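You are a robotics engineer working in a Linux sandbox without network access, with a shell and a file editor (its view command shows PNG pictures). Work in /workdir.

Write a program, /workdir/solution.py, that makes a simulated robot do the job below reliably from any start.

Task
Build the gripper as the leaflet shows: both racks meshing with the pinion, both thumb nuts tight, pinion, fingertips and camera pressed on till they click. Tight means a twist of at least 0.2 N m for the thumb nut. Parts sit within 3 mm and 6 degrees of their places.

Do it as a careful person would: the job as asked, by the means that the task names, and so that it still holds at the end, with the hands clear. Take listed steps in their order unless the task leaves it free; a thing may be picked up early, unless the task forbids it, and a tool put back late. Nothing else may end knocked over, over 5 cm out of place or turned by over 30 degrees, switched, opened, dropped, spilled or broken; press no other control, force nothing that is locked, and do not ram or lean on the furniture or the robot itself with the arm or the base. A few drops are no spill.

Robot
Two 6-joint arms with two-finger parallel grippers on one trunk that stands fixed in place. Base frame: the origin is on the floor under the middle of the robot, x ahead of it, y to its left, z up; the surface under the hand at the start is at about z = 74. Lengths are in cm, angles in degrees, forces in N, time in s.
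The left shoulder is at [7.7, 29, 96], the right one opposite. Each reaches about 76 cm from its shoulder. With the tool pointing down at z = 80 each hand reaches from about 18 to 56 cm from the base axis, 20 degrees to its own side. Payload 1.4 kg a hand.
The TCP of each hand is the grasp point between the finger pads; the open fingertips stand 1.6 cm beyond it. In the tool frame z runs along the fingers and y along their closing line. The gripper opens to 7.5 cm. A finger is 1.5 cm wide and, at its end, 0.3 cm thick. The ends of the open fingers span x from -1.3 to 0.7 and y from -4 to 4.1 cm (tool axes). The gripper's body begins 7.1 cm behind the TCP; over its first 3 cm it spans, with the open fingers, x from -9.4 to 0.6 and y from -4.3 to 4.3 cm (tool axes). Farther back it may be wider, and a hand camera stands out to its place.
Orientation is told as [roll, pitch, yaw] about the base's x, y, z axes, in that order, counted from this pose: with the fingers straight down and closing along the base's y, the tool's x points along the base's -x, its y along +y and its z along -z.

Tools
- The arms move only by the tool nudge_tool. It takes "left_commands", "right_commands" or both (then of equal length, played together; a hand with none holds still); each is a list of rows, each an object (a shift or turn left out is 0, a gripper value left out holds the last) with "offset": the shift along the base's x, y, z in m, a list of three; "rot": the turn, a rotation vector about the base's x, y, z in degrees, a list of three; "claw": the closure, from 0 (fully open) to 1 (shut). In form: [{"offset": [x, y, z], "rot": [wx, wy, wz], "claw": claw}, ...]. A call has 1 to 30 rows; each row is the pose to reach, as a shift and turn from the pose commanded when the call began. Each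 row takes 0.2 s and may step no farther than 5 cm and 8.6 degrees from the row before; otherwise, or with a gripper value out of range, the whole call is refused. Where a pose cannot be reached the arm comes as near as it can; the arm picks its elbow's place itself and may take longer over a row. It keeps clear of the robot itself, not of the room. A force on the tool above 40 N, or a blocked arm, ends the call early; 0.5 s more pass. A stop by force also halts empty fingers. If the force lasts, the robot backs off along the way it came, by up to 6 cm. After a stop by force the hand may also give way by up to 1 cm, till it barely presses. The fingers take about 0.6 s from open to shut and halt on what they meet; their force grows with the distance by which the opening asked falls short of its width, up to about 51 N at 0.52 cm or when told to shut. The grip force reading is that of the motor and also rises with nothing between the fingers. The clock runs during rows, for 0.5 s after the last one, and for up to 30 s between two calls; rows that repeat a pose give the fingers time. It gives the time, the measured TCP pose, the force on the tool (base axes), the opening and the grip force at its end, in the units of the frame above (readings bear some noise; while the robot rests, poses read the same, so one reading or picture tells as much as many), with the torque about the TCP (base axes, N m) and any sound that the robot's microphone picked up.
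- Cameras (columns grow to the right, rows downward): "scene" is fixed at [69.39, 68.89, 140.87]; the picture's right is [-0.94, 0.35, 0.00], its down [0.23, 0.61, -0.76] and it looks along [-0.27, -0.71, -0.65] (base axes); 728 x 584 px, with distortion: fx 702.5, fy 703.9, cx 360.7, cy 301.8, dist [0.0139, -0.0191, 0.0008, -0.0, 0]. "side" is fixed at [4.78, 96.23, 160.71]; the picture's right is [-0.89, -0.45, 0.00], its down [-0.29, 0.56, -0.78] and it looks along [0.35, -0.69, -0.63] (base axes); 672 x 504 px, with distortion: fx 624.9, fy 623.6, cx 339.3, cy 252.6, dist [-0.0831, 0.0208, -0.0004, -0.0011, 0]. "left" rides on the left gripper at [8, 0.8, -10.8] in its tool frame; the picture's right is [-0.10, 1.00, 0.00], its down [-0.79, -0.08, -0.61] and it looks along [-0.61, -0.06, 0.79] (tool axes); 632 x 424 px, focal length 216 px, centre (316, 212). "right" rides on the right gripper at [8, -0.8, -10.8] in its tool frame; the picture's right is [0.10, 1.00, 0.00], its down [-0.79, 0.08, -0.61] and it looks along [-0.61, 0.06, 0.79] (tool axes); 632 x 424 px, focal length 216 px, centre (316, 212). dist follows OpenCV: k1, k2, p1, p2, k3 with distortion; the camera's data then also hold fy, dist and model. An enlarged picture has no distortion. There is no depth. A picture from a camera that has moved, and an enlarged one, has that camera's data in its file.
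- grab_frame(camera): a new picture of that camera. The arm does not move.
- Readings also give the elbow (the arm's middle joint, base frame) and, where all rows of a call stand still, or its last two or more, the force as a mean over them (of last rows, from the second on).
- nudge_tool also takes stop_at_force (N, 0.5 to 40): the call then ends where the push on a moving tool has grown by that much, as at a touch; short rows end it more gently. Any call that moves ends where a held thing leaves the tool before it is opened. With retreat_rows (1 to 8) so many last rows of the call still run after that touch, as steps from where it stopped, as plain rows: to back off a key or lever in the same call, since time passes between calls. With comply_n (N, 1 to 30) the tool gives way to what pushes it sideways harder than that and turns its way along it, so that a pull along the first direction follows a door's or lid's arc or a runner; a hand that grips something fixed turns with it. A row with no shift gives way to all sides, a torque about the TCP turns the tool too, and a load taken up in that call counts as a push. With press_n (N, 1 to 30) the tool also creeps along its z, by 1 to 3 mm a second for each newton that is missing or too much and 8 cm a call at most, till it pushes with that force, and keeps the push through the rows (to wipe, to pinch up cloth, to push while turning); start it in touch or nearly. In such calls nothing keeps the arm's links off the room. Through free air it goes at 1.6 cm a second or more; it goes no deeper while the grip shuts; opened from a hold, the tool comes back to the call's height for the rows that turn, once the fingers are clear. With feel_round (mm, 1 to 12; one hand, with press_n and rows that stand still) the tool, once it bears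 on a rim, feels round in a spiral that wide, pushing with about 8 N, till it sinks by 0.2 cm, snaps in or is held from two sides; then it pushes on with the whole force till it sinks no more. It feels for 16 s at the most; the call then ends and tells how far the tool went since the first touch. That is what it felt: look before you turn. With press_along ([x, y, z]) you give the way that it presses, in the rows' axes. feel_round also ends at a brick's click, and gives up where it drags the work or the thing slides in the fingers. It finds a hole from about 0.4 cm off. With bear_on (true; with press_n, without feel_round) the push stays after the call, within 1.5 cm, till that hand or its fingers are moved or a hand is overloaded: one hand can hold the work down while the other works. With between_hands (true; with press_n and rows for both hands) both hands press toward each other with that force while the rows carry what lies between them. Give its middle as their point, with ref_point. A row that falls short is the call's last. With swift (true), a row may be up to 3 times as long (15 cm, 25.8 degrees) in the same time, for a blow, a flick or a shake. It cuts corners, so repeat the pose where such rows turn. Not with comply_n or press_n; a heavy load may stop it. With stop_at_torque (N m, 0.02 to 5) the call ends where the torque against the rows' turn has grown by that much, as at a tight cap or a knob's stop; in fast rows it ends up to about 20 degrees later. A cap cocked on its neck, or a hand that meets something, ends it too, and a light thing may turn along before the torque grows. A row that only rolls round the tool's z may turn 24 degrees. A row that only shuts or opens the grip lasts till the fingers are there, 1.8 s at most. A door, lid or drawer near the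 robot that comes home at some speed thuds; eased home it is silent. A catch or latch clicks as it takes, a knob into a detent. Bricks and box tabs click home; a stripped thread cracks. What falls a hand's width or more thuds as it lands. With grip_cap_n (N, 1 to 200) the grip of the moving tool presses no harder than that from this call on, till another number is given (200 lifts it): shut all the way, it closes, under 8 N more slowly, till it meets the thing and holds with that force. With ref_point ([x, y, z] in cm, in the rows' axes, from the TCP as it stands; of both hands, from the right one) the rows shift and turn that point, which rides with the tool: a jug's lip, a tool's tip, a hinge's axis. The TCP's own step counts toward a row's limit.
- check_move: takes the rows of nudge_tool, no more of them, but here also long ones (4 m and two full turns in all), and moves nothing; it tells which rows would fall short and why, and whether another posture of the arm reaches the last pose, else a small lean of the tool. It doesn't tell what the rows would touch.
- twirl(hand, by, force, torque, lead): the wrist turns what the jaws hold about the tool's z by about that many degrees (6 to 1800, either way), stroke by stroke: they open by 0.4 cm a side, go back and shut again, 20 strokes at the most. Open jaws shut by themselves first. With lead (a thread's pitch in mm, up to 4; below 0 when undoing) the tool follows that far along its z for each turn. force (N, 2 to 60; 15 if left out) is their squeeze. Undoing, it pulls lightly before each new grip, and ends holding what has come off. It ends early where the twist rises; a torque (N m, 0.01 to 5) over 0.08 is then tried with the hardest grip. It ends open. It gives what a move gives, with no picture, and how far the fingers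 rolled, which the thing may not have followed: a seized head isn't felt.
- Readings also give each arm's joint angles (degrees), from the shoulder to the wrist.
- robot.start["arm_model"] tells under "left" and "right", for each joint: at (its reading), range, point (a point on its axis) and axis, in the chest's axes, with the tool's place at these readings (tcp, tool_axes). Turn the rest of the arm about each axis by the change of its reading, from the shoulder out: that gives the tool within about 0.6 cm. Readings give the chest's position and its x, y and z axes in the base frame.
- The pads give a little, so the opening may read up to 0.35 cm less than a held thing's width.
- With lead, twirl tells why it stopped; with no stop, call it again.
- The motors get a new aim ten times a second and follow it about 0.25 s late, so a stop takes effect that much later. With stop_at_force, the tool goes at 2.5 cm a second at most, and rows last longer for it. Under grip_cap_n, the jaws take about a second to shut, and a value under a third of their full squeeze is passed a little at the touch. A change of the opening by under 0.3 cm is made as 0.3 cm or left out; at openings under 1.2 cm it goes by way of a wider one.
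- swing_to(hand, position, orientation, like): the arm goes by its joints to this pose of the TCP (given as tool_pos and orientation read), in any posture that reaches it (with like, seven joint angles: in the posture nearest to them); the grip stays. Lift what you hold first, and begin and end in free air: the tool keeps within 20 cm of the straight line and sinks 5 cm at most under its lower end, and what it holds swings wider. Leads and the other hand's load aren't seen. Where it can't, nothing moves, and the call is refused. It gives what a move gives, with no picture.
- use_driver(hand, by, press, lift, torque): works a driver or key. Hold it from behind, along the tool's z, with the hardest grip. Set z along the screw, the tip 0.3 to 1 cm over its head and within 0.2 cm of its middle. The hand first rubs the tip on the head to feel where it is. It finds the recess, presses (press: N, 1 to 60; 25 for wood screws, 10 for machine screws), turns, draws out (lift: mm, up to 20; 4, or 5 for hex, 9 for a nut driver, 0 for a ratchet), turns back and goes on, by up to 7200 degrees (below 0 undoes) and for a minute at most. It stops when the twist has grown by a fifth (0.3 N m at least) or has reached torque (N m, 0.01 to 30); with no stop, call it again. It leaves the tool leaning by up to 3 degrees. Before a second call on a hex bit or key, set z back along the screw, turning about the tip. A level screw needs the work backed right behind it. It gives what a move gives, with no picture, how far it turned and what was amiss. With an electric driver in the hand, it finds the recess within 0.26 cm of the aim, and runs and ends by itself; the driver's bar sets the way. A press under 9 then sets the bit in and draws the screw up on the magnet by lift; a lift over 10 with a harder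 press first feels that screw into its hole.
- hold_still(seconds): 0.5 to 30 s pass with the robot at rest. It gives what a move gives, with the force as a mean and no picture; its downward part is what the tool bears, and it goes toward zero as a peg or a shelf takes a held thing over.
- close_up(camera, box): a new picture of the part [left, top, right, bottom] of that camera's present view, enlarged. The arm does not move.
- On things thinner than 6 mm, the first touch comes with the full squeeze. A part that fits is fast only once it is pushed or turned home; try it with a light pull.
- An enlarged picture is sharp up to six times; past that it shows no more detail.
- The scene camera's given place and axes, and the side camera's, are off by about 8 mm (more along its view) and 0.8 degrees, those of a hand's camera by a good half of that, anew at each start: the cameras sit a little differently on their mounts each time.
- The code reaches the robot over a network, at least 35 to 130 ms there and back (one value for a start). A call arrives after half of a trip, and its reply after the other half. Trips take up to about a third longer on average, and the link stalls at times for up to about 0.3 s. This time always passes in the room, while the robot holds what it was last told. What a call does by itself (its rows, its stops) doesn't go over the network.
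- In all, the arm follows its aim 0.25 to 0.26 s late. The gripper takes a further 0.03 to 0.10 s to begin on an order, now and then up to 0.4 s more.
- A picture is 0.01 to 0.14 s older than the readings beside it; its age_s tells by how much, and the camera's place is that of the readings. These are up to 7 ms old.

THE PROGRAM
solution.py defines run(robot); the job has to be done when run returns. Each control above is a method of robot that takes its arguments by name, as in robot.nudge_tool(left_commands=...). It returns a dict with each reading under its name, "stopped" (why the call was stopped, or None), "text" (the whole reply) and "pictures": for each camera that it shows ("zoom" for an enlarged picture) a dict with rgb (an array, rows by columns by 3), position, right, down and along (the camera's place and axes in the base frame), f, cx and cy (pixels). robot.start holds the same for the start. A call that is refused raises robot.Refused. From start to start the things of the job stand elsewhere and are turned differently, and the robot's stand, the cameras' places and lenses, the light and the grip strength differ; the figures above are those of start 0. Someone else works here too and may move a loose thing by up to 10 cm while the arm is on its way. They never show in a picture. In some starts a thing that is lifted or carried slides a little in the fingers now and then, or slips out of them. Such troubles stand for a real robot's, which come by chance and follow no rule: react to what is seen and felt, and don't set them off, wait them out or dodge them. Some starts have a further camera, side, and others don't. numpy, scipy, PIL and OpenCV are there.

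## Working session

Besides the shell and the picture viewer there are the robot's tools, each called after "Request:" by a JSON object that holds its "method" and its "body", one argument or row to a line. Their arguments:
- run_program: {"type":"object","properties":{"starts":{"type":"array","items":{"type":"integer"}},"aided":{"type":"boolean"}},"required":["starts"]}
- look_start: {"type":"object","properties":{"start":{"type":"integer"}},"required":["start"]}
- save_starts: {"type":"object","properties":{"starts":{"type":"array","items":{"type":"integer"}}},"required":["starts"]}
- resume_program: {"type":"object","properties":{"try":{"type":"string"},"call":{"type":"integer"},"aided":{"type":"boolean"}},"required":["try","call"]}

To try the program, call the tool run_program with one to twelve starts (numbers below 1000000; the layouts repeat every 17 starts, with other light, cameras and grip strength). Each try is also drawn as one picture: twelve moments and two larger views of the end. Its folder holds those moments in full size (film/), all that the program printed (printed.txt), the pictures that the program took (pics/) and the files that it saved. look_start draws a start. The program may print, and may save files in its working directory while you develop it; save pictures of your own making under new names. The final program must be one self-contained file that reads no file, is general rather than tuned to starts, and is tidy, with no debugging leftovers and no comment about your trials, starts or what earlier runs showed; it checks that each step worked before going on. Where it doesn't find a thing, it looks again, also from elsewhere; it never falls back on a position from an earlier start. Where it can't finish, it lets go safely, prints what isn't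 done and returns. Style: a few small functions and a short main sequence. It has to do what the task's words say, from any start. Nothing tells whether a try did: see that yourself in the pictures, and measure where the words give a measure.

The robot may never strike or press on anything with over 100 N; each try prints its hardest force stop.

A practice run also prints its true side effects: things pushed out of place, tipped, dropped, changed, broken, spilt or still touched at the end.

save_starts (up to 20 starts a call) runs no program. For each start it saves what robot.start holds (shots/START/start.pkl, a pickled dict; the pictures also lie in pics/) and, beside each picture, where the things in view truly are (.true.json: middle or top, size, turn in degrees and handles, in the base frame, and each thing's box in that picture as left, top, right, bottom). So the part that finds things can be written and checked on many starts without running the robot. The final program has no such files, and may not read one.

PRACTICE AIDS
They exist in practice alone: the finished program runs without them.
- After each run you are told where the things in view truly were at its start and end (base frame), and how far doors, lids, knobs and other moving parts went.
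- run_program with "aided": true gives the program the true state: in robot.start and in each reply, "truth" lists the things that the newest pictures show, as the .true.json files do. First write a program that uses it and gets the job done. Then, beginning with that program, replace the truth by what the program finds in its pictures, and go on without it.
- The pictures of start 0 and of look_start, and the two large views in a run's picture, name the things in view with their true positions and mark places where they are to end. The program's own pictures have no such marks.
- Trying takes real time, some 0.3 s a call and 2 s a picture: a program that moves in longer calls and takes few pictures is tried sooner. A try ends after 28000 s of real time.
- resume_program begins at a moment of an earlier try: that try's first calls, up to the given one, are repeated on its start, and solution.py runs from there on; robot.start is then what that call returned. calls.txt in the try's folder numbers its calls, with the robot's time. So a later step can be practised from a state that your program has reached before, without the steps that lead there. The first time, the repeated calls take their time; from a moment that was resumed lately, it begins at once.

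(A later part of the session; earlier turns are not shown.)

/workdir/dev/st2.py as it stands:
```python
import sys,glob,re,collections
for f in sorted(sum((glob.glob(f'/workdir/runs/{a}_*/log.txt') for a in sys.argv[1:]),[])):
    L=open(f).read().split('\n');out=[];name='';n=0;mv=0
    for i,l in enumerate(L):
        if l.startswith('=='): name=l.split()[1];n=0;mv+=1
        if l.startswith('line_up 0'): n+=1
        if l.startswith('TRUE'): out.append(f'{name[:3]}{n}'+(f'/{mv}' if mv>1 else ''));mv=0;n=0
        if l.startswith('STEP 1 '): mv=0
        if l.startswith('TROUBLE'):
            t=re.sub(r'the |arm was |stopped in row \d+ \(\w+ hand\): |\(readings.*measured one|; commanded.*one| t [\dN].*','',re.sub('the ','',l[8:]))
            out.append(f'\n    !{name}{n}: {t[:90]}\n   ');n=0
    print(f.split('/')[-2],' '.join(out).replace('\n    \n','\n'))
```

Request:
{"method": "run_program", "body": {
  "starts": [34,35,36,37,38,39,40,41,42,43,44,45],
  "aided": true
}}

```text
start 34: the program ran to its end; ended at 2704 s after 1959 calls; force stops 0; side effects: none; picture: runs/039_start34/film.png
truly, at the start (base frame, cm): gripper body middle [48.7, 13.7, 77.8], turned -6.0 degrees; servo middle [28.4, 26.9, 76.2], turned 175.0 degrees; ball bearing middle [43.9, 23.8, 75.5], turned -61.0 degrees; cover plate middle [42.3, -5.3, 75.7], turned 12.0 degrees; gear rack middle [62.2, 8.8, 76.4], turned 173.0 degrees; black spacer middle [62.6, 23.7, 75.1], turned 83.0 degrees; gripper finger middle [44.4, -17.9, 77.0], turned 67.0 degrees; gear rack middle [38.5, 37.7, 76.4], turned 85.0 degrees; black spacer middle [48.1, 28.9, 75.1], turned -94.0 degrees; gripper finger middle [56.6, -5.5, 77.0], turned 88.0 degrees; brass pinion middle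 [32.0, 0.2, 74.9], turned -159.0 degrees; thumb nut middle [34.0, 10.2, 74.6], turned -147.0 degrees; rubber fingertip middle [37.3, -14.3, 74.7], turned -119.0 degrees; thumb nut middle [63.0, -6.6, 74.6], turned 66.0 degrees; rubber fingertip middle [47.9, -31.1, 74.7], turned -46.0 degrees; wrist camera middle [38.3, 20.7, 74.8], turned 76.0 degrees
truly, at the end (base frame, cm): gripper body middle [30.8, -23.3, 77.8], turned -32.0 degrees; servo middle [32.1, -23.0, 76.7], turned -32.0 degrees; ball bearing middle [31.3, -22.5, 79.7], turned -106.0 degrees; cover plate middle [31.3, -22.5, 79.8], turned -33.0 degrees; gear rack middle [30.7, -24.2, 79.1], turned 148.0 degrees; black spacer middle [35.7, -25.2, 78.3], turned 50.0 degrees; gripper finger middle [32.6, -24.4, 83.2], turned 149.0 degrees; gear rack middle [31.9, -20.8, 79.1], turned -32.0 degrees; black spacer middle [26.9, -19.7, 78.3], turned 19.0 degrees; gripper finger middle [29.9, -20.6, 83.2], turned -32.0 degrees; brass pinion middle [31.3, -22.5, 79.3], turned 148.0 degrees; thumb nut middle [26.9, -19.7, 80.8], turned 165.0 degrees; rubber fingertip middle [33.0, -23.7, 85.4], turned -32.0 degrees; thumb nut middle [35.7, -25.3, 80.8], turned -120.0 degrees; rubber fingertip middle [29.4, -21.3, 85.4], turned -33.0 degrees; wrist camera middle [29.2, -25.8, 77.4], turned 147.0 degrees
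built 15 cpu 223

start 35: the program ran to its end; ended at 1215 s after 846 calls; force stops 0; side effects: none; picture: runs/039_start35/film.png
truly, at the start (base frame, cm): gripper body middle [42.8, 17.0, 77.8], turned -23.0 degrees; servo middle [57.5, 26.6, 76.2], turned -172.0 degrees; ball bearing middle [39.0, 35.4, 75.5], turned -63.0 degrees; cover plate middle [44.3, 2.2, 75.7], turned 10.0 degrees; gear rack middle [52.0, 33.6, 76.4], turned -144.0 degrees; black spacer middle [31.4, 4.0, 75.1], turned -82.0 degrees; gripper finger middle [50.6, -13.6, 77.0], turned -89.0 degrees; gear rack middle [27.7, 25.5, 76.4], turned -65.0 degrees; black spacer middle [53.9, 45.4, 75.1], turned -179.0 degrees; gripper finger middle [56.6, 11.3, 77.0], turned -57.0 degrees; brass pinion middle [49.5, 42.4, 74.9], turned -126.0 degrees; thumb nut middle [51.6, -8.4, 74.6], turned 66.0 degrees; rubber fingertip middle [40.1, -6.1, 74.7], turned -31.0 degrees; thumb nut middle [32.1, 18.8, 74.6], turned 87.0 degrees; rubber fingertip middle [62.5, -4.7, 74.7], turned -56.0 degrees; wrist camera middle [58.5, 35.1, 74.8], turned 56.0 degrees
truly, at the end (base frame, cm): gripper body middle [33.9, -12.5, 77.8], turned 139.0 degrees; servo middle [32.6, -12.5, 76.7], turned 139.0 degrees; ball bearing middle [33.3, -13.1, 79.7], turned -24.0 degrees; cover plate middle [33.3, -13.1, 79.8], turned -41.0 degrees; gear rack middle [32.4, -14.6, 79.1], turned 139.0 degrees; black spacer middle [29.4, -9.7, 78.3], turned 176.0 degrees; gripper finger middle [50.6, -13.6, 77.0], turned -89.0 degrees; gear rack middle [34.2, -11.6, 79.1], turned -41.0 degrees; black spacer middle [37.2, -16.6, 78.3], turned 23.0 degrees; gripper finger middle [56.6, 11.3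, 77.0], turned -57.0 degrees; brass pinion middle [33.3, -13.1, 79.3], turned -109.0 degrees; thumb nut middle [29.4, -9.7, 81.4], turned 151.0 degrees; rubber fingertip middle [40.1, -6.1, 74.7], turned -31.0 degrees; thumb nut middle [32.1, 18.8, 74.6], turned 87.0 degrees; rubber fingertip middle [62.5, -4.7, 74.7], turned -56.0 degrees; wrist camera middle [58.5, 35.1, 74.8], turned 56.0 degrees
Not done, since the right arm was stopped: out of reach: nut, nut, finger, finger, tip, tip, camera
built 9 cpu 125

start 36: the program ran to its end; ended at 478 s after 188 calls; force stops 0; side effects: none; picture: runs/039_start36/film.png
truly, at the start (base frame, cm): gripper body middle [42.4, 6.4, 77.8], turned 95.0 degrees; servo middle [19.2, 18.3, 76.2], turned -134.0 degrees; ball bearing middle [31.4, 20.1, 75.5], turned -87.0 degrees; cover plate middle [37.6, -13.4, 75.7], turned 21.0 degrees; gear rack middle [37.7, 26.6, 76.4], turned -72.0 degrees; black spacer middle [22.4, -8.3, 75.1], turned -41.0 degrees; gripper finger middle [28.2, 4.6, 77.0], turned -169.0 degrees; gear rack middle [27.2, 15.8, 76.4], turned -179.0 degrees; black spacer middle [44.2, 32.2, 75.1], turned -70.0 degrees; gripper finger middle [35.1, -30.2, 77.0], turned 83.0 degrees; brass pinion middle [37.1, 16.9, 74.9], turned 140.0 degrees; thumb nut middle [22.5, 8.3, 74.6], turned 122.0 degrees; rubber fingertip middle [51.4, -12.7, 74.7], turned -119.0 degrees; thumb nut middle [28.3, -1.3, 74.6], turned -4.0 degrees; rubber fingertip middle [17.6, -4.4, 74.7], turned -50.0 degrees; wrist camera middle [50.6, -4.8, 74.8], turned -73.0 degrees
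truly, at the end (base frame, cm): gripper body middle [38.6, 6.2, 77.8], turned -121.0 degrees; servo middle [19.2, 18.3, 76.2], turned -134.0 degrees; ball bearing middle [31.4, 20.1, 75.5], turned -87.0 degrees; cover plate middle [37.6, -13.4, 75.7], turned 21.0 degrees; gear rack middle [37.7, 26.6, 76.4], turned -72.0 degrees; black spacer middle [22.4, -8.3, 75.1], turned -41.0 degrees; gripper finger middle [28.2, 4.6, 77.0], turned -169.0 degrees; gear rack middle [27.2, 15.8, 76.4], turned -179.0 degrees; black spacer middle [44.2, 32.2, 75.1], turned -70.0 degrees; gripper finger middle [35.1, -30.2, 77.0], turned 83.0 degrees; brass pinion middle [37.1, 16.9, 74.9], turned 140.0 degrees; thumb nut middle [22.5, 8.3, 74.6], turned 122.0 degrees; rubber fingertip middle [51.4, -12.7, 74.7], turned -119.0 degrees; thumb nut middle [28.3, -1.3, 74.6], turned -4.0 degrees; rubber fingertip middle [17.6, -4.4, 74.7], turned -50.0 degrees; wrist camera middle [50.6, -4.8, 74.8], turned -73.0 degrees
Not done, since the left arm was stopped: out of reach: servo, pinion, bearing, rack, rack, spacer, spacer, cover, nut, nut, finger, finger, tip, tip, camera
built 0 cpu 49

start 37: the program ran to its end; ended at 2700 s after 1939 calls; force stops 0; side effects: none; picture: runs/039_start37/film.png
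truly, at the start (base frame, cm): gripper body middle [29.1, -3.1, 77.8], turned -94.0 degrees; servo middle [23.4, 22.1, 76.2], turned -11.0 degrees; ball bearing middle [37.3, 13.3, 75.5], turned -68.0 degrees; cover plate middle [42.1, -6.7, 75.7], turned 34.0 degrees; gear rack middle [42.4, 21.3, 76.4], turned -175.0 degrees; black spacer middle [56.1, 12.2, 75.1], turned 57.0 degrees; gripper finger middle [56.9, -6.6, 77.0], turned -38.0 degrees; gear rack middle [46.6, 4.9, 76.4], turned -59.0 degrees; black spacer middle [39.8, 7.1, 75.1], turned -128.0 degrees; gripper finger middle [23.3, -21.5, 77.0], turned -14.0 degrees; brass pinion middle [21.3, 4.4, 74.9], turned -50.0 degrees; thumb nut middle [35.4, -23.9, 74.6], turned -3.0 degrees; rubber fingertip middle [55.6, -21.0, 74.7], turned -36.0 degrees; thumb nut middle [22.5, 14.2, 74.6], turned -106.0 degrees; rubber fingertip middle [35.6, -16.3, 74.7], turned -98.0 degrees; wrist camera middle [35.2, 18.9, 74.8], turned 2.0 degrees
truly, at the end (base frame, cm): gripper body middle [33.4, 0.3, 77.8], turned -158.0 degrees; servo middle [32.8, -1.0, 76.7], turned -158.0 degrees; ball bearing middle [33.7, -0.6, 79.7], turned -71.0 degrees; cover plate middle [33.8, -0.6, 79.8], turned 22.0 degrees; gear rack middle [34.7, -2.1, 79.1], turned -158.0 degrees; black spacer middle [38.6, 1.3, 78.3], turned 22.0 degrees; gripper finger middle [35.9, -0.6, 83.2], turned -157.0 degrees; gear rack middle [32.6, 0.8, 79.1], turned 22.0 degrees; black spacer middle [28.9, -2.6, 78.3], turned 10.0 degrees; gripper finger middle [31.3, -0.8, 83.2], turned 22.0 degrees; brass pinion middle [33.7, -0.7, 79.3], turned -68.0 degrees; thumb nut middle [38.5, 1.3, 80.8], turned 161.0 degrees; rubber fingertip middle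 [35.6, 0.2, 85.4], turned -157.0 degrees; thumb nut middle [28.9, -2.6, 80.8], turned 167.0 degrees; rubber fingertip middle [31.6, -1.6, 85.4], turned -157.0 degrees; wrist camera middle [32.2, 3.0, 77.4], turned -158.0 degrees
built 15 cpu 217

start 38: the program ran to its end; ended at 1836 s after 1286 calls; force stops 0; side effects: none; picture: runs/039_start38/film.png
truly, at the start (base frame, cm): gripper body middle [41.0, 16.2, 77.8], turned 5.0 degrees; servo middle [46.1, 36.2, 76.2], turned -102.0 degrees; ball bearing middle [33.6, 28.0, 75.5], turned -115.0 degrees; cover plate middle [48.5, -5.4, 75.7], turned -29.0 degrees; gear rack middle [58.9, 11.3, 76.4], turned -71.0 degrees; black spacer middle [58.6, 18.8, 75.1], turned 150.0 degrees; gripper finger middle [29.0, 20.8, 77.0], turned -106.0 degrees; gear rack middle [45.3, 28.5, 76.4], turned -71.0 degrees; black spacer middle [49.7, 43.8, 75.1], turned 62.0 degrees; gripper finger middle [42.0, -18.9, 77.0], turned 40.0 degrees; brass pinion middle [64.0, 23.8, 74.9], turned 134.0 degrees; thumb nut middle [38.0, 8.4, 74.6], turned -108.0 degrees; rubber fingertip middle [52.7, -15.7, 74.7], turned 125.0 degrees; thumb nut middle [61.3, 0.4, 74.6], turned 75.0 degrees; rubber fingertip middle [64.0, -13.8, 74.7], turned -177.0 degrees; wrist camera middle [34.7, -0.6, 74.8], turned 37.0 degrees
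truly, at the end (base frame, cm): gripper body middle [35.5, 19.7, 77.8], turned 170.0 degrees; servo middle [34.4, 18.9, 76.7], turned 171.0 degrees; ball bearing middle [35.4, 18.8, 79.7], turned 53.0 degrees; cover plate middle [35.4, 18.7, 79.8], turned 170.0 degrees; gear rack middle [35.5, 17.1, 79.1], turned 170.0 degrees; black spacer middle [30.3, 19.6, 78.3], turned -82.0 degrees; gripper finger middle [28.1, 23.0, 77.0], turned -56.0 degrees; gear rack middle [35.3, 20.5, 79.1], turned -10.0 degrees; black spacer middle [40.5, 17.9, 78.3], turned 101.0 degrees; gripper finger middle [42.0, -18.9, 77.0], turned 40.0 degrees; brass pinion middle [35.4, 18.8, 79.3], turned -32.0 degrees; thumb nut middle [30.2, 19.7, 80.8], turned -128.0 degrees; rubber fingertip middle [52.7, -15.7, 74.7], turned 125.0 degrees; thumb nut middle [40.5, 17.9, 80.8], turned -71.0 degrees; rubber fingertip middle [64.0, -13.8, 74.7], turned -177.0 degrees; wrist camera middle [34.7, -0.6, 74.8], turned 37.0 degrees
Not done, since the body is not where it was: nut, finger, finger, tip, tip, camera
built 10 cpu 156

start 39: the program ran to its end; ended at 1903 s after 1632 calls; force stops 0; side effects: none; picture: runs/039_start39/film.png
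truly, at the start (base frame, cm): gripper body middle [28.7, 16.3, 77.8], turned -86.0 degrees; servo middle [32.5, 47.7, 76.2], turned -83.0 degrees; ball bearing middle [38.0, 27.2, 75.5], turned -87.0 degrees; cover plate middle [56.8, -0.8, 75.7], turned -5.0 degrees; gear rack middle [46.9, 33.5, 76.4], turned 83.0 degrees; black spacer middle [45.8, 10.6, 75.1], turned 36.0 degrees; gripper finger middle [56.9, 9.7, 77.0], turned 92.0 degrees; gear rack middle [45.5, 19.7, 76.4], turned 113.0 degrees; black spacer middle [53.0, 42.5, 75.1], turned -85.0 degrees; gripper finger middle [56.1, -17.1, 77.0], turned -91.0 degrees; brass pinion middle [38.3, 14.6, 74.9], turned -28.0 degrees; thumb nut middle [46.8, -21.6, 74.6], turned 170.0 degrees; rubber fingertip middle [48.3, -14.2, 74.7], turned -67.0 degrees; thumb nut middle [38.5, -4.9, 74.6], turned 93.0 degrees; rubber fingertip middle [45.2, -8.1, 74.7], turned -147.0 degrees; wrist camera middle [63.5, 30.7, 74.8], turned -96.0 degrees
truly, at the end (base frame, cm): gripper body middle [36.0, 14.9, 77.8], turned -91.0 degrees; servo middle [37.0, 13.9, 76.7], turned -91.0 degrees; ball bearing middle [37.0, 14.9, 79.7], turned 179.0 degrees; cover plate middle [37.0, 14.8, 79.8], turned -91.0 degrees; gear rack middle [38.7, 15.3, 79.1], turned -90.0 degrees; black spacer middle [36.8, 9.7, 78.3], turned -57.0 degrees; gripper finger middle [56.9, 9.7, 77.0], turned 92.0 degrees; gear rack middle [35.2, 14.5, 79.1], turned 89.0 degrees; black spacer middle [37.1, 20.1, 78.3], turned 51.0 degrees; gripper finger middle [56.1, -17.1, 77.0], turned -91.0 degrees; brass pinion middle [37.0, 14.9, 79.3], turned -136.0 degrees; thumb nut middle [46.8, -21.6, 74.6], turned 170.0 degrees; rubber fingertip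 middle [48.3, -14.2, 74.7], turned -67.0 degrees; thumb nut middle [36.9, 9.7, 80.8], turned -116.0 degrees; rubber fingertip middle [45.2, -8.1, 74.7], turned -147.0 degrees; wrist camera middle [63.5, 30.7, 74.8], turned -96.0 degrees
Not done, since the body is not where it was: nut, nut, finger, finger, tip, tip, camera
built 9 cpu 192

start 40: the program ran to its end; ended at 1674 s after 1261 calls; force stops 0; side effects: none; picture: runs/039_start40/film.png
truly, at the start (base frame, cm): gripper body middle [30.3, 6.5, 77.8], turned -85.0 degrees; servo middle [53.1, 33.3, 76.2], turned 71.0 degrees; ball bearing middle [38.5, 24.9, 75.5], turned -118.0 degrees; cover plate middle [44.7, -6.8, 75.7], turned 13.0 degrees; gear rack middle [47.5, 19.6, 76.4], turned -37.0 degrees; black spacer middle [50.6, 2.4, 75.1], turned 103.0 degrees; gripper finger middle [60.2, -19.5, 77.0], turned 18.0 degrees; gear rack middle [68.9, 34.1, 76.4], turned -20.0 degrees; black spacer middle [36.3, 16.3, 75.1], turned -167.0 degrees; gripper finger middle [60.6, -1.9, 77.0], turned -30.0 degrees; brass pinion middle [59.9, 17.9, 74.9], turned 100.0 degrees; thumb nut middle [37.4, -17.3, 74.6], turned -134.0 degrees; rubber fingertip middle [27.0, -12.4, 74.7], turned -116.0 degrees; thumb nut middle [64.0, 4.0, 74.6], turned -122.0 degrees; rubber fingertip middle [53.4, 6.5, 74.7], turned 9.0 degrees; wrist camera middle [44.3, 44.6, 74.8], turned 19.0 degrees
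truly, at the end (base frame, cm): gripper body middle [36.9, 14.8, 77.8], turned -117.0 degrees; servo middle [37.3, 13.5, 76.7], turned -116.0 degrees; ball bearing middle [37.7, 14.4, 79.7], turned 132.0 degrees; cover plate middle [37.8, 14.4, 79.8], turned -116.0 degrees; gear rack middle [36.0, 14.7, 79.1], turned 64.0 degrees; black spacer middle [40.0, 19.0, 78.3], turned -25.0 degrees; gripper finger middle [60.2, -19.5, 77.0], turned 18.0 degrees; gear rack middle [39.5, 14.0, 79.1], turned -116.0 degrees; black spacer middle [35.4, 9.7, 78.3], turned 80.0 degrees; gripper finger middle [60.6, -1.9, 77.0], turned -30.0 degrees; brass pinion middle [37.7, 14.4, 79.3], turned -4.0 degrees; thumb nut middle [35.4, 9.7, 80.8], turned -3.0 degrees; rubber fingertip middle [27.0, -12.4, 74.7], turned -116.0 degrees; thumb nut middle [64.0, 4.0, 74.6], turned -122.0 degrees; rubber fingertip middle [53.4, 6.5, 74.7], turned 9.0 degrees; wrist camera middle [44.3, 44.6, 74.8], turned 19.0 degrees
Not done, since the body is not where it was: nut, nut, finger, finger, tip, tip, camera
built 9 cpu 162

start 41: the program ran to its end; ended at 1621 s after 1058 calls; force stops 0; side effects: none; picture: runs/039_start41/film.png
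truly, at the start (base frame, cm): gripper body middle [39.0, 20.5, 77.8], turned 119.0 degrees; servo middle [28.2, 40.9, 76.2], turned 92.0 degrees; ball bearing middle [27.2, 31.7, 75.5], turned -65.0 degrees; cover plate middle [36.2, 6.9, 75.7], turned -2.0 degrees; gear rack middle [46.7, 39.1, 76.4], turned 62.0 degrees; black spacer middle [38.5, 45.3, 75.1], turned -174.0 degrees; gripper finger middle [54.9, 15.6, 77.0], turned -87.0 degrees; gear rack middle [56.4, 37.1, 76.4], turned -87.0 degrees; black spacer middle [49.8, 23.1, 75.1], turned -166.0 degrees; gripper finger middle [57.1, -8.0, 77.0], turned -55.0 degrees; brass pinion middle [40.1, 53.4, 74.9], turned 79.0 degrees; thumb nut middle [23.3, 23.2, 74.6], turned -121.0 degrees; rubber fingertip middle [39.9, -11.5, 74.7], turned -160.0 degrees; thumb nut middle [21.5, 18.0, 74.6], turned 17.0 degrees; rubber fingertip middle [31.5, -7.1, 74.7], turned -28.0 degrees; wrist camera middle [46.1, 31.9, 74.8], turned 101.0 degrees
truly, at the end (base frame, cm): gripper body middle [45.8, 22.1, 77.8], turned 30.0 degrees; servo middle [46.2, 23.4, 76.7], turned 30.0 degrees; ball bearing middle [45.4, 22.9, 79.7], turned -38.0 degrees; cover plate middle [45.4, 22.9, 79.8], turned 31.0 degrees; gear rack middle [46.6, 21.7, 79.1], turned -149.0 degrees; black spacer middle [40.9, 20.3, 78.3], turned -53.0 degrees; gripper finger middle [54.9, 15.6, 77.0], turned -87.0 degrees; gear rack middle [44.2, 24.2, 79.1], turned 30.0 degrees; black spacer middle [49.8, 25.5, 78.3], turned 29.0 degrees; gripper finger middle [57.1, -8.0, 77.0], turned -55.0 degrees; brass pinion middle [45.4, 22.9, 79.3], turned 143.0 degrees; thumb nut middle [40.8, 20.3, 80.8], turned -130.0 degrees; rubber fingertip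 middle [39.9, -11.5, 74.7], turned -160.0 degrees; thumb nut middle [21.5, 18.0, 74.6], turned 17.0 degrees; rubber fingertip middle [31.5, -7.1, 74.7], turned -28.0 degrees; wrist camera middle [48.0, 32.5, 74.8], turned 143.0 degrees
Not done, since the body is not where it was: nut, nut, finger, finger, tip, tip, camera
built 9 cpu 172

start 42: the program ran to its end; ended at 1784 s after 1422 calls; force stops 0; side effects: none; picture: runs/039_start42/film.png
truly, at the start (base frame, cm): gripper body middle [37.3, 6.3, 77.8], turned 4.0 degrees; servo middle [27.3, 41.9, 76.2], turned -148.0 degrees; ball bearing middle [36.4, 27.1, 75.5], turned -89.0 degrees; cover plate middle [34.9, -5.3, 75.7], turned -28.0 degrees; gear rack middle [44.6, 34.0, 76.4], turned 119.0 degrees; black spacer middle [43.9, 28.3, 75.1], turned 85.0 degrees; gripper finger middle [49.1, 19.6, 77.0], turned 173.0 degrees; gear rack middle [30.6, 17.2, 76.4], turned -115.0 degrees; black spacer middle [59.5, 41.2, 75.1], turned 173.0 degrees; gripper finger middle [31.0, -16.3, 77.0], turned -160.0 degrees; brass pinion middle [44.2, 20.6, 74.9], turned -44.0 degrees; thumb nut middle [49.9, -26.1, 74.6], turned 84.0 degrees; rubber fingertip middle [34.8, -27.2, 74.7], turned -103.0 degrees; thumb nut middle [53.1, -8.0, 74.6], turned 50.0 degrees; rubber fingertip middle [47.8, -13.5, 74.7], turned 111.0 degrees; wrist camera middle [38.6, 17.4, 74.8], turned 110.0 degrees
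truly, at the end (base frame, cm): gripper body middle [44.7, 15.8, 77.8], turned -138.0 degrees; servo middle [44.6, 14.4, 76.7], turned -138.0 degrees; ball bearing middle [45.4, 15.1, 79.7], turned -63.0 degrees; cover plate middle [45.4, 15.1, 79.8], turned -137.0 degrees; gear rack middle [46.8, 14.1, 79.1], turned -138.0 degrees; black spacer middle [41.5, 11.6, 78.3], turned 170.0 degrees; gripper finger middle [52.2, 19.5, 77.0], turned -152.0 degrees; gear rack middle [43.9, 16.1, 79.1], turned 42.0 degrees; black spacer middle [49.2, 18.5, 78.3], turned -42.0 degrees; gripper finger middle [31.0, -16.3, 77.0], turned -160.0 degrees; brass pinion middle [45.4, 15.1, 79.3], turned 42.0 degrees; thumb nut middle [49.9, -26.1, 74.6], turned 84.0 degrees; rubber fingertip middle [34.8, -27.2, 74.7], turned -103.0 degrees; thumb nut middle [41.4, 11.6, 80.8], turned -102.0 degrees; rubber fingertip middle [47.8, -13.5, 74.7], turned 111.0 degrees; wrist camera middle [51.6, 14.7, 74.8], turned 42.0 degrees
Not done, since the body is not where it was: nut, nut, finger, finger, tip, tip, camera
built 9 cpu 169

start 43: the program ran to its end; ended at 1380 s after 923 calls; force stops 0; side effects: none; picture: runs/039_start43/film.png
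truly, at the start (base frame, cm): gripper body middle [45.5, 14.4, 77.8], turned -66.0 degrees; servo middle [55.7, 9.8, 76.2], turned 82.0 degrees; ball bearing middle [28.3, 25.4, 75.5], turned -97.0 degrees; cover plate middle [50.8, -3.9, 75.7], turned 11.0 degrees; gear rack middle [59.8, 44.0, 76.4], turned -14.0 degrees; black spacer middle [49.9, 40.7, 75.1], turned 94.0 degrees; gripper finger middle [52.8, -12.9, 77.0], turned -50.0 degrees; gear rack middle [34.8, 43.3, 76.4], turned -109.0 degrees; black spacer middle [43.6, 25.1, 75.1], turned 40.0 degrees; gripper finger middle [63.6, 8.4, 77.0], turned 155.0 degrees; brass pinion middle [29.9, 37.5, 74.9], turned 115.0 degrees; thumb nut middle [39.2, -21.8, 74.6], turned 129.0 degrees; rubber fingertip middle [34.2, 29.1, 74.7], turned -159.0 degrees; thumb nut middle [35.7, 22.8, 74.6], turned -27.0 degrees; rubber fingertip middle [32.9, 1.7, 74.7], turned -91.0 degrees; wrist camera middle [49.4, 36.1, 74.8], turned 179.0 degrees
truly, at the end (base frame, cm): gripper body middle [32.1, -5.2, 77.8], turned -25.0 degrees; servo middle [33.4, -4.8, 76.7], turned -25.0 degrees; ball bearing middle [32.4, -4.4, 79.7], turned -138.0 degrees; cover plate middle [32.4, -4.4, 79.8], turned -25.0 degrees; gear rack middle [32.8, -2.6, 79.1], turned -25.0 degrees; black spacer middle [27.8, -2.1, 78.3], turned -34.0 degrees; gripper finger middle [52.8, -12.9, 77.0], turned -50.0 degrees; gear rack middle [32.1, -6.1, 79.1], turned 155.0 degrees; black spacer middle [37.1, -6.6, 78.3], turned 58.0 degrees; gripper finger middle [63.6, 8.4, 77.0], turned 155.0 degrees; brass pinion middle [32.4, -4.4, 79.3], turned 65.0 degrees; thumb nut middle [37.2, -6.6, 80.8], turned 78.0 degrees; rubber fingertip middle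 [34.2, 29.1, 74.7], turned -159.0 degrees; thumb nut middle [35.7, 22.8, 74.6], turned -27.0 degrees; rubber fingertip middle [32.9, 1.7, 74.7], turned -91.0 degrees; wrist camera middle [49.4, 36.1, 74.8], turned 179.0 degrees
Not done, since the nut is not between the fingers: nut, nut, finger, finger, tip, tip, camera
built 9 cpu 120

start 44: the program ran to its end; ended at 998 s after 617 calls; force stops 0; side effects: none; picture: runs/039_start44/film.png
truly, at the start (base frame, cm): gripper body middle [32.2, 25.4, 77.8], turned -71.0 degrees; servo middle [50.2, 50.8, 76.2], turned -139.0 degrees; ball bearing middle [22.8, 31.1, 75.5], turned -110.0 degrees; cover plate middle [40.3, 3.6, 75.7], turned 6.0 degrees; gear rack middle [28.6, 49.4, 76.4], turned 83.0 degrees; black spacer middle [24.1, 57.7, 75.1], turned -144.0 degrees; gripper finger middle [57.6, 2.7, 77.0], turned -30.0 degrees; gear rack middle [48.4, 31.2, 76.4], turned 40.0 degrees; black spacer middle [17.5, 16.0, 75.1], turned -112.0 degrees; gripper finger middle [29.5, 4.5, 77.0], turned 173.0 degrees; brass pinion middle [22.4, 11.6, 74.9], turned 79.0 degrees; thumb nut middle [38.7, 14.8, 74.6], turned 175.0 degrees; rubber fingertip middle [20.3, -1.3, 74.7], turned 109.0 degrees; thumb nut middle [55.1, -2.6, 74.6], turned 112.0 degrees; rubber fingertip middle [24.6, -4.1, 74.7], turned -149.0 degrees; wrist camera middle [46.1, 41.3, 74.8], turned 98.0 degrees
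truly, at the end (base frame, cm): gripper body middle [38.6, -9.4, 77.8], turned 23.0 degrees; servo middle [39.1, -8.1, 76.7], turned 23.0 degrees; ball bearing middle [38.2, -8.5, 79.7], turned 16.0 degrees; cover plate middle [40.3, 3.6, 75.7], turned 6.0 degrees; gear rack middle [37.1, -7.1, 79.1], turned 23.0 degrees; black spacer middle [33.4, -10.5, 78.3], turned 8.0 degrees; gripper finger middle [57.6, 2.7, 77.0], turned -30.0 degrees; gear rack middle [39.2, -10.0, 79.1], turned -157.0 degrees; black spacer middle [43.0, -6.5, 78.3], turned 43.0 degrees; gripper finger middle [29.5, 4.5, 77.0], turned 173.0 degrees; brass pinion middle [38.2, -8.5, 79.3], turned 23.0 degrees; thumb nut middle [38.7, 14.8, 74.6], turned 175.0 degrees; rubber fingertip middle [20.3, -1.3, 74.7], turned 109.0 degrees; thumb nut middle [55.1, -2.6, 74.6], turned 112.0 degrees; rubber fingertip middle [24.6, -4.1, 74.7], turned -149.0 degrees; wrist camera middle [46.1, 41.3, 74.8], turned 98.0 degrees
Not done, since the right arm was stopped: out of reach: cover, nut, nut, finger, finger, tip, tip, camera
built 7 cpu 101

start 45: the program ran to its end; ended at 1779 s after 1149 calls; force stops 0; side effects: none; picture: runs/039_start45/film.png
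truly, at the start (base frame, cm): gripper body middle [60.9, 4.2, 77.8], turned 1.0 degrees; servo middle [67.4, -5.6, 76.2], turned -29.0 degrees; ball bearing middle [50.0, 13.0, 75.5], turned -61.0 degrees; cover plate middle [52.6, -15.1, 75.7], turned 35.0 degrees; gear rack middle [35.8, 13.9, 76.4], turned 40.0 degrees; black spacer middle [50.0, 17.9, 75.1], turned 148.0 degrees; gripper finger middle [40.7, -35.9, 77.0], turned -144.0 degrees; gear rack middle [52.0, 30.3, 76.4], turned 16.0 degrees; black spacer middle [36.7, 26.6, 75.1], turned 67.0 degrees; gripper finger middle [67.4, -24.3, 77.0], turned -116.0 degrees; brass pinion middle [45.4, 7.3, 74.9], turned 170.0 degrees; thumb nut middle [62.9, -41.4, 74.6], turned 105.0 degrees; rubber fingertip middle [45.0, -28.4, 74.7], turned -149.0 degrees; thumb nut middle [32.3, -15.3, 74.6], turned 88.0 degrees; rubber fingertip middle [48.3, 2.4, 74.7], turned -108.0 degrees; wrist camera middle [40.4, -9.9, 74.8], turned -3.0 degrees
truly, at the end (base frame, cm): gripper body middle [31.5, -33.6, 77.8], turned 84.0 degrees; servo middle [30.7, -32.5, 76.7], turned 84.0 degrees; ball bearing middle [30.6, -33.5, 79.7], turned 24.0 degrees; cover plate middle [30.6, -33.6, 79.8], turned -97.0 degrees; gear rack middle [32.3, -33.3, 79.1], turned -96.0 degrees; black spacer middle [31.1, -28.3, 78.3], turned -100.0 degrees; gripper finger middle [35.9, -41.0, 77.0], turned -90.0 degrees; gear rack middle [28.8, -33.8, 79.1], turned 84.0 degrees; black spacer middle [30.0, -38.7, 78.3], turned -30.0 degrees; gripper finger middle [67.4, -24.3, 77.0], turned -116.0 degrees; brass pinion middle [30.6, -33.5, 79.3], turned -73.0 degrees; thumb nut middle [62.9, -41.4, 74.6], turned 105.0 degrees; rubber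 fingertip middle [45.7, -31.2, 74.7], turned -98.0 degrees; thumb nut middle [31.2, -28.4, 80.8], turned -175.0 degrees; rubber fingertip middle [48.3, 2.4, 74.7], turned -108.0 degrees; wrist camera middle [40.4, -9.9, 74.8], turned -3.0 degrees
Not done, since the body is not where it was: nut, nut, finger, finger, tip, tip, camera
built 9 cpu 153
```

```bash
cd /workdir && tail -5 /tmp/mem.txt && sort -k2 -n /tmp/mem.txt | tail -1; python3 dev/st2.py 039 | cut -c1-200
```

```text
10:34:33 778 3206 5 0.07
10:35:34 578 3405 4 0.19
10:36:34 581 3403 4 0.07
10:37:34 404 3580 2 0.06
10:38:34 480 3504 1 0.10
09:47:32 2637 1347 25 8.61
039_start34 ser1/2 pin1 bea1/2 rac3/2 
    !rack1: rack sits askew in hand call 530
    !rack7: rack does not go home call 811
    rac1/5 spa1/2 spa1/2 cov1 nut1 
    !nut0: nut is not where it was call 1366
    nut1/2 fin1 fin1 tip1/2 tip1/2 cam1/2
039_start35 ser2 pin1 bea1 rac1 rac2 spa1 spa1/2 cov1 
    !nut0: left stopped: out of reach call 739
    nut1/2 
    !nut0: right stopped: out of reach call 818
    !nut0: right stopped: out of reach call 822
    !nut0: right stopped: out of reach call 826
    !nut0: right stopped: out of reach call 830
    !nut0: right stopped: out of reach call 834
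    !nut0: right stopped: out of reach call 838
    !nut0: right stopped: out of reach call 842
   
039_start36 
    !servo0: left stopped: out of reach call 111
    !servo0: servo is not where it was call 117
    !servo0: left stopped: out of reach call 133
    !servo0: left stopped: out of reach call 141
    !servo0: left stopped: out of reach call 172
    !servo0: left stopped: out of reach call 178
    !servo0: left stopped: out of reach call 184
   
039_start37 ser1 
    !pinion0: pinion is not in hand call 204
    pin1/2 bea1 rac4 rac2 spa1 spa1 cov1 nut1 
    !nut0: left stopped: out of reach call 974
    !nut0: left stopped: out of reach call 995
    !nut0: body is not where it was call 1186
    nut1/2 fin1 fin1/2 tip1/2 tip1/2 
    !camera0: camera is not where it was call 1765
    !camera0: body is not where it was call 1798
    !camera0: body is not where it was call 1850
    cam1/6
039_start38 ser1 pin1 bea1 rac1 rac1/2 spa1 spa1 cov1 nut1 
    !nut0: body is not where it was call 886
    nut1/3 
    !nut0: body is not where it was call 1120
    !nut0: body is not where it was call 1147
    !nut0: body is not where it was call 1169
    !nut0: body is not where it was call 1199
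    !nut0: body is not where it was call 1228
    !nut0: body is not where it was call 1262
    !nut0: body is not where it was call 1282
   
039_start39 ser1 pin1 bea1 rac2 
    !rack7: rack does not go home call 855
    rac6/2 spa1 spa1 cov1 nut1 
    !nut0: body is not where it was call 1501
    !nut0: body is not where it was call 1521
    !nut0: body is not where it was call 1540
    !nut0: body is not where it was call 1560
    !nut0: body is not where it was call 1580
    !nut0: body is not where it was call 1605
    !nut0: body is not where it was call 1627
   
039_start40 ser1 pin1 bea1 rac1 rac6/2 spa1 spa1 cov1 nut1 
    !nut0: body is not where it was call 1124
    !nut0: body is not where it was call 1154
    !nut0: body is not where it was call 1173
    !nut0: body is not where it was call 1198
    !nut0: body is not where it was call 1217
    !nut0: body is not where it was call 1237
    !nut0: body is not where it was call 1256
   
039_start41 ser1 pin1 bea1 rac1 rac1 
    !spacer0: spacer is not where it was call 400
    spa1/2 spa1 
    !cover0: body is not where it was call 515
    !cover0: body is not where it was call 549
    !cover0: body is not where it was call 577
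    cov1/4 nut1 
    !nut0: body is not where it was call 938
    !nut0: body is not where it was call 960
    !nut0: body is not where it was call 978
    !nut0: body is not where it was call 995
    !nut0: body is not where it was call 1015
    !nut0: body is not where it was call 1037
    !nut0: body is not where it was call 1054
   
039_start42 ser1/2 
    !pinion7: pinion does not go home call 546
    pin1/2 bea1 rac1 rac1 spa1 spa1 cov1 nut1 
    !nut0: body is not where it was call 1298
    !nut0: body is not where it was call 1317
    !nut0: body is not where it was call 1340
    !nut0: body is not where it was call 1359
    !nut0: body is not where it was call 1379
    !nut0: body is not where it was call 1398
    !nut0: body is not where it was call 1417
   
039_start43 ser1/2 pin1 bea1 rac1 rac1 spa1 spa1 cov1 nut1 
    !nut0: body is not where it was call 816
    !nut0: body is not where it was call 837
    !nut0: nut is not between fingers call 850
    !nut0: nut is not between fingers call 865
    !nut0: nut is not between fingers call 882
    !nut0: nut is not between fingers call 899
    !nut0: nut is not between fingers call 917
   
039_start44 ser1/2 pin1 bea1 rac1/2 rac1 
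    !spacer0: left stopped: out of reach call 429
    !spacer0: left stopped: out of reach call 436
    !spacer0: left stopped: out of reach call 443
    !spacer0: left stopped: out of reach call 450
    spa1/6 
    !spacer0: spacer is not where it was call 520
    spa1/2 
    !cover0: right stopped: out of reach call 589
    !cover0: right stopped: out of reach call 593
    !cover0: right stopped: out of reach call 597
    !cover0: right stopped: out of reach call 601
    !cover0: right stopped: out of reach call 605
    !cover0: right stopped: out of reach call 609
    !cover0: right stopped: out of reach call 613
   
039_start45 ser1/2 pin1 bea1/2 rac1 rac1/2 spa1/2 spa1/2 cov1 nut1 
    !nut0: body is not where it was call 1004
    !nut0: body is not where it was call 1025
    !nut0: body is not where it was call 1049
    !nut0: body is not where it was call 1069
    !nut0: body is not where it was call 1089
    !nut0: body is not where it was call 1112
    !nut0: body is not where it was call 1145
   
```

```bash
cd /workdir && for s in 34 39; do echo == $s; grep -E "^stroke|TROUBLE" runs/039_start$s/log.txt | sed -E 's/foot [0-9.]+ //g; s/tilt [0-9]+//g' | cut -c1-230 | head -36; done
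```

```text
== 34
TROUBLE the rack sits askew in the hand call 530 t 804.2
TROUBLE the rack does not go home call 811 t 1084.2
stroke [0.8 1.0 0.5 2.3 6.3 5.2] gap 2.34 [1.2, 0.1, 15.6] (5.16 -0.01 top 8.0 yaw -117 ) body [32.6, -22.8, 77.8] -18.0
stroke [0.8 1.1 0.7 6.3 4.6 4.0] gap 2.34 [1.9, 0.1, 15.8] (5.16 -0.01 top 8.0 yaw 64 ) body [32.6, -22.8, 77.8] -18.0
stroke [0.5 1.0 0.7 5.2 7.4 6.9] gap 2.34 [3.1, 0.3, 14.9] (5.26 0.02 top 7.9 yaw -115 ) body [32.6, -22.8, 77.8] -18.0
stroke [1.0 0.6 0.9 10.3 6.3 6.3] gap 2.34 [2.4, 0.4, 15.4] (5.26 0.02 top 7.9 yaw 65 ) body [32.6, -22.8, 77.8] -18.0
stroke [0.7 1.0 1.3 5.7 6.9 6.9] gap 2.34 [2.5, 0.4, 15.5] (5.16 -0.01 top 7.8 yaw -115 ) body [32.6, -22.8, 77.8] -18.0
stroke [0.8 0.9 0.6 6.3 4.0 4.0] gap 2.34 [2.7, 0.6, 16.8] (5.26 0.02 top 7.8 yaw 66 ) body [32.5, -22.8, 77.8] -18.0
stroke [0.9 0.8 0.9 6.3 5.2 4.0] gap 2.34 [2.4, 0.9, 15.8] (5.26 0.02 top 7.7 yaw -115 ) body [32.5, -22.7, 77.8] -18.0
stroke [0.8 0.4 0.7 5.7 6.9 6.9] gap 2.34 [1.2, -0.6, 17.0] (5.16 -0.01 top 7.7 yaw 66 ) body [32.5, -22.7, 77.8] -18.0
stroke [0.8 1.0 0.6 4.6 6.3 8.0] gap 2.34 [2.4, 0.5, 16.4] (5.26 0.02 top 7.6 yaw -114 ) body [32.4, -22.7, 77.8] -18.0
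stroke [0.8 0.6 1.2 6.9 6.3 6.9] gap 2.34 [3.1, 0.7, 17.1] (5.26 0.02 top 7.6 yaw 67 ) body [32.4, -22.7, 77.8] -18.0
stroke [0.9 0.8 1.0 6.3 6.3 6.9] gap 2.34 [0.6, 0.0, 15.6] (5.23 0.12 top 7.5 yaw -111 ) body [32.4, -22.7, 77.8] -18.0
stroke [1.2 1.0 1.1 8.0 6.3 7.4] gap 2.34 [2.6, 0.1, 16.1] (5.16 -0.01 top 7.5 yaw 70 ) body [32.4, -22.6, 77.8] -18.0
stroke [0.37] gap 2.37 [-1.6, -1.4, 14.3] (5.27 -0.07 top 7.5 yaw 43 ) body [32.4, -22.6, 77.8] -17.0
stroke [0.41] gap 2.31 [-1.3, -0.4, 13.7] (5.18 -0.01 top 7.5 yaw 38 ) body [32.4, -22.5, 77.8] -19.0
stroke [0.16 0.14 0.13 0.24 0.3 ] gap 2.34 [5.9, 1.1, 14.0] (5.19 -0.02 top 7.4 yaw -88 ) body [32.3, -22.4, 77.8] -20.0
TROUBLE the nut is not where it was call 1366 t 1870.6
stroke [1.0 1.0 0.9 6.3 6.3 6.3] gap 2.37 [1.2, -1.4, 16.9] (-5.25 0.01 top 8.0 yaw 146 ) (5.16 0.08 top 7.5 yaw -89 ) body [32.2, -22.4, 77.8] -20.0
stroke [0.8 0.9 1.1 7.4 5.2 5.7] gap 2.37 [-0.3, -0.9, 17.2] (-5.13 0.14 top 8.0 yaw -34 ) (5.27 0.02 top 7.5 yaw -90 ) body [32.1, -22.4, 77.8] -19.0
stroke [1.1 1.4 0.9 5.2 7.4 4.6] gap 2.37 [1.6, 1.1, 17.4] (-5.12 -0.05 top 7.9 yaw 148 ) (5.19 -0.02 top 7.5 yaw -89 ) body [32.1, -22.3, 77.8] -20.0
stroke [0.6 1.0 1.1 6.9 5.7 4.6] gap 2.37 [0.6, -0.8, 16.0] (-5.12 -0.05 top 7.9 yaw -30 ) (5.29 0.02 top 7.5 yaw -89 ) body [32.1, -22.3, 77.8] -20.0
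stroke [1.0 1.1 0.8 5.7 6.3 6.3] gap 2.37 [1.2, -1.5, 18.5] (-5.20 0.01 top 7.8 yaw 152 ) (5.18 -0.01 top 7.5 yaw -89 ) body [32.1, -22.3, 77.8] -19.0
stroke [1.0 1.3 1.1 3.4 5.7 6.9] gap 2.37 [0.9, -1.0, 18.2] (-5.21 -0.08 top 7.8 yaw -25 ) (5.19 -0.02 top 7.5 yaw -89 ) body [32.1, -22.2, 77.8] -20.0
stroke [1.2 0.8 0.8 5.2 6.3 6.3] gap 2.37 [2.5, 0.9, 14.8] (-5.21 -0.08 top 7.7 yaw 158 ) (5.19 -0.02 top 7.5 yaw -89 ) body [32.0, -22.2, 77.8] -20.0
stroke [0.7 0.9 1.1 5.7 8.0 5.7] gap 2.34 [1.9, -0.2, 16.2] (-5.20 0.01 top 7.7 yaw -16 ) (5.18 -0.01 top 7.5 yaw -90 ) body [32.0, -22.2, 77.8] -19.0
stroke [1.0 0.5 0.8 4.6 5.7 6.3] gap 2.34 [1.6, 1.6, 16.3] (-5.25 0.01 top 7.6 yaw 167 ) (5.16 0.08 top 7.5 yaw -89 ) body [32.0, -22.2, 77.8] -20.0
stroke [1.0 1.4 1.0 6.9 6.3 6.9] gap 2.31 [1.1, 0.1, 17.2] (-5.21 -0.08 top 7.6 yaw -12 ) (5.19 -0.02 top 7.5 yaw -89 ) body [32.0, -22.1, 77.8] -20.0
stroke [0.6 0.8 1.1 6.3 6.3 5.2] gap 2.34 [1.3, -0.2, 17.2] (-5.12 -0.05 top 7.5 yaw 169 ) (5.19 -0.02 top 7.5 yaw -89 ) body [31.9, -22.1, 77.8] -20.0
stroke [0.8 0.9 0.8 3.4 2.9 4.6] gap 2.34 [1.1, 0.7, 17.4] (-5.25 0.01 top 7.5 yaw -11 ) (5.19 -0.02 top 7.5 yaw -89 ) body [31.9, -22.1, 77.8] -20.0
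stroke [0.19 0.46] gap 2.34 [-1.5, -0.4, 15.0] (-5.21 0.04 top 7.5 yaw -62 ) (5.17 0.03 top 7.5 yaw -89 ) body [31.5, -22.6, 77.8] -25.0
stroke [0.42] gap 2.34 [-1.6, -0.4, 13.2] (-5.16 -0.01 top 7.5 yaw -62 ) (5.23 -0.01 top 7.5 yaw -89 ) body [31.2, -22.9, 77.8] -30.0
stroke [0.13 0.15 0.21 0.27] gap 2.31 [2.8, -0.4, 14.2] (-5.15 0.04 top 7.5 yaw -163 ) (5.26 -0.00 top 7.4 yaw -88 ) body [31.1, -23.0, 77.8] -31.0
== 39
TROUBLE the rack does not go home call 855 t 931.2
stroke [0.9 0.4 0.8 4.0 5.2 5.7] gap 2.38 [0.6, -1.7, 17.8] (5.26 -0.04 top 8.0 yaw -176 ) body [34.1, 2.9, 77.8] 42.0
stroke [1.0 1.2 1.0 2.3 4.6 6.9] gap 2.38 [0.6, -2.4, 17.4] (5.19 0.03 top 8.0 yaw 9 ) body [34.2, 2.9, 77.8] 42.0
stroke [0.5 0.9 0.7 2.9 4.6 5.2] gap 2.34 [2.0, -1.1, 17.7] (5.12 -0.04 top 7.9 yaw -164 ) body [34.2, 3.0, 77.8] 42.0
stroke [0.5 0.8 1.1 6.3 3.4 6.3] gap 2.31 [2.7, -2.0, 17.7] (5.26 -0.04 top 7.9 yaw 19 ) body [34.1, 3.0, 77.8] 42.0
stroke [0.8 0.7 0.6 4.0 4.6 4.6] gap 2.34 [2.3, -2.3, 17.8] (5.12 -0.04 top 7.8 yaw -160 ) body [34.2, 3.0, 77.8] 42.0
stroke [0.7 1.0 0.8 3.4 4.0 4.6] gap 2.34 [2.9, -2.1, 15.8] (5.19 0.03 top 7.8 yaw 21 ) body [34.2, 3.0, 77.8] 42.0
stroke [1.2 1.0 0.9 2.9 4.0 5.2] gap 2.34 [1.3, -1.6, 18.6] (5.19 0.03 top 7.7 yaw -157 ) body [34.1, 3.1, 77.8] 42.0
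stroke [0.7 0.5 0.9 4.0 2.9 4.0] gap 2.34 [2.5, -1.3, 17.2] (5.20 -0.06 top 7.7 yaw 25 ) body [34.1, 3.1, 77.8] 43.0
stroke [1.0 1.1 0.4 4.6 4.6 4.0] gap 2.38 [2.9, -1.5, 16.9] (5.27 0.01 top 7.6 yaw -151 ) body [34.1, 3.1, 77.8] 43.0
stroke [1.0 0.7 1.0 3.4 3.4 5.2] gap 2.38 [1.8, -2.0, 17.5] (5.20 -0.06 top 7.6 yaw 32 ) body [34.1, 3.1, 77.8] 43.0
stroke [0.6 0.8 1.0 4.6 4.0 4.0] gap 2.38 [3.3, -2.2, 17.2] (5.20 -0.06 top 7.5 yaw -143 ) body [34.1, 3.1, 77.8] 43.0
stroke [0.8 1.3 0.7 5.7 4.0 7.4] gap 2.34 [1.6, -3.3, 16.7] (5.20 -0.06 top 7.5 yaw 42 ) body [34.1, 3.2, 77.8] 43.0
stroke [0.08 0.33] gap 2.34 [-3.9, 2.8, 14.7] (5.20 -0.06 top 7.5 yaw -12 ) body [34.1, 3.2, 77.8] 43.0
stroke [0.46] gap 2.34 [-3.0, 4.3, 15.6] (5.21 -0.10 top 7.5 yaw -22 ) body [33.1, 4.5, 77.8] 28.0
TROUBLE the body is not where it was call 1501 t 1673.0
stroke [0.48] gap 2.31 [-2.6, 2.2, 17.3] (5.21 -0.01 top 7.5 yaw -22 ) body [32.5, 5.9, 77.8] 12.0
TROUBLE the body is not where it was call 1521 t 1707.8
stroke [0.48] gap 2.34 [-2.9, 1.2, 14.2] (5.16 0.02 top 7.5 yaw -23 ) body [32.1, 7.3, 77.8] -3.0
TROUBLE the body is not where it was call 1540 t 1741.0
stroke [0.45] gap 2.34 [-3.4, 1.8, 15.6] (5.23 0.03 top 7.5 yaw -24 ) body [32.1, 9.8, 77.8] -27.0
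TROUBLE the body is not where it was call 1560 t 1775.6
stroke [0.44] gap 2.34 [-2.1, 1.8, 15.4] (5.24 -0.04 top 7.5 yaw -24 ) body [33.0, 12.3, 77.8] -51.0
TROUBLE the body is not where it was call 1580 t 1810.4
stroke [0.42] gap 2.31 [-2.0, 1.5, 14.1] (5.19 0.13 top 7.5 yaw -24 ) body [33.7, 13.3, 77.8] -66.0
TROUBLE the body is not where it was call 1605 t 1851.8
stroke [0.45] gap 2.34 [-2.9, 3.4, 16.1] (5.20 -0.05 top 7.5 yaw -25 ) body [36.0, 14.9, 77.8] -90.0
TROUBLE the body is not where it was call 1627 t 1888.6
```

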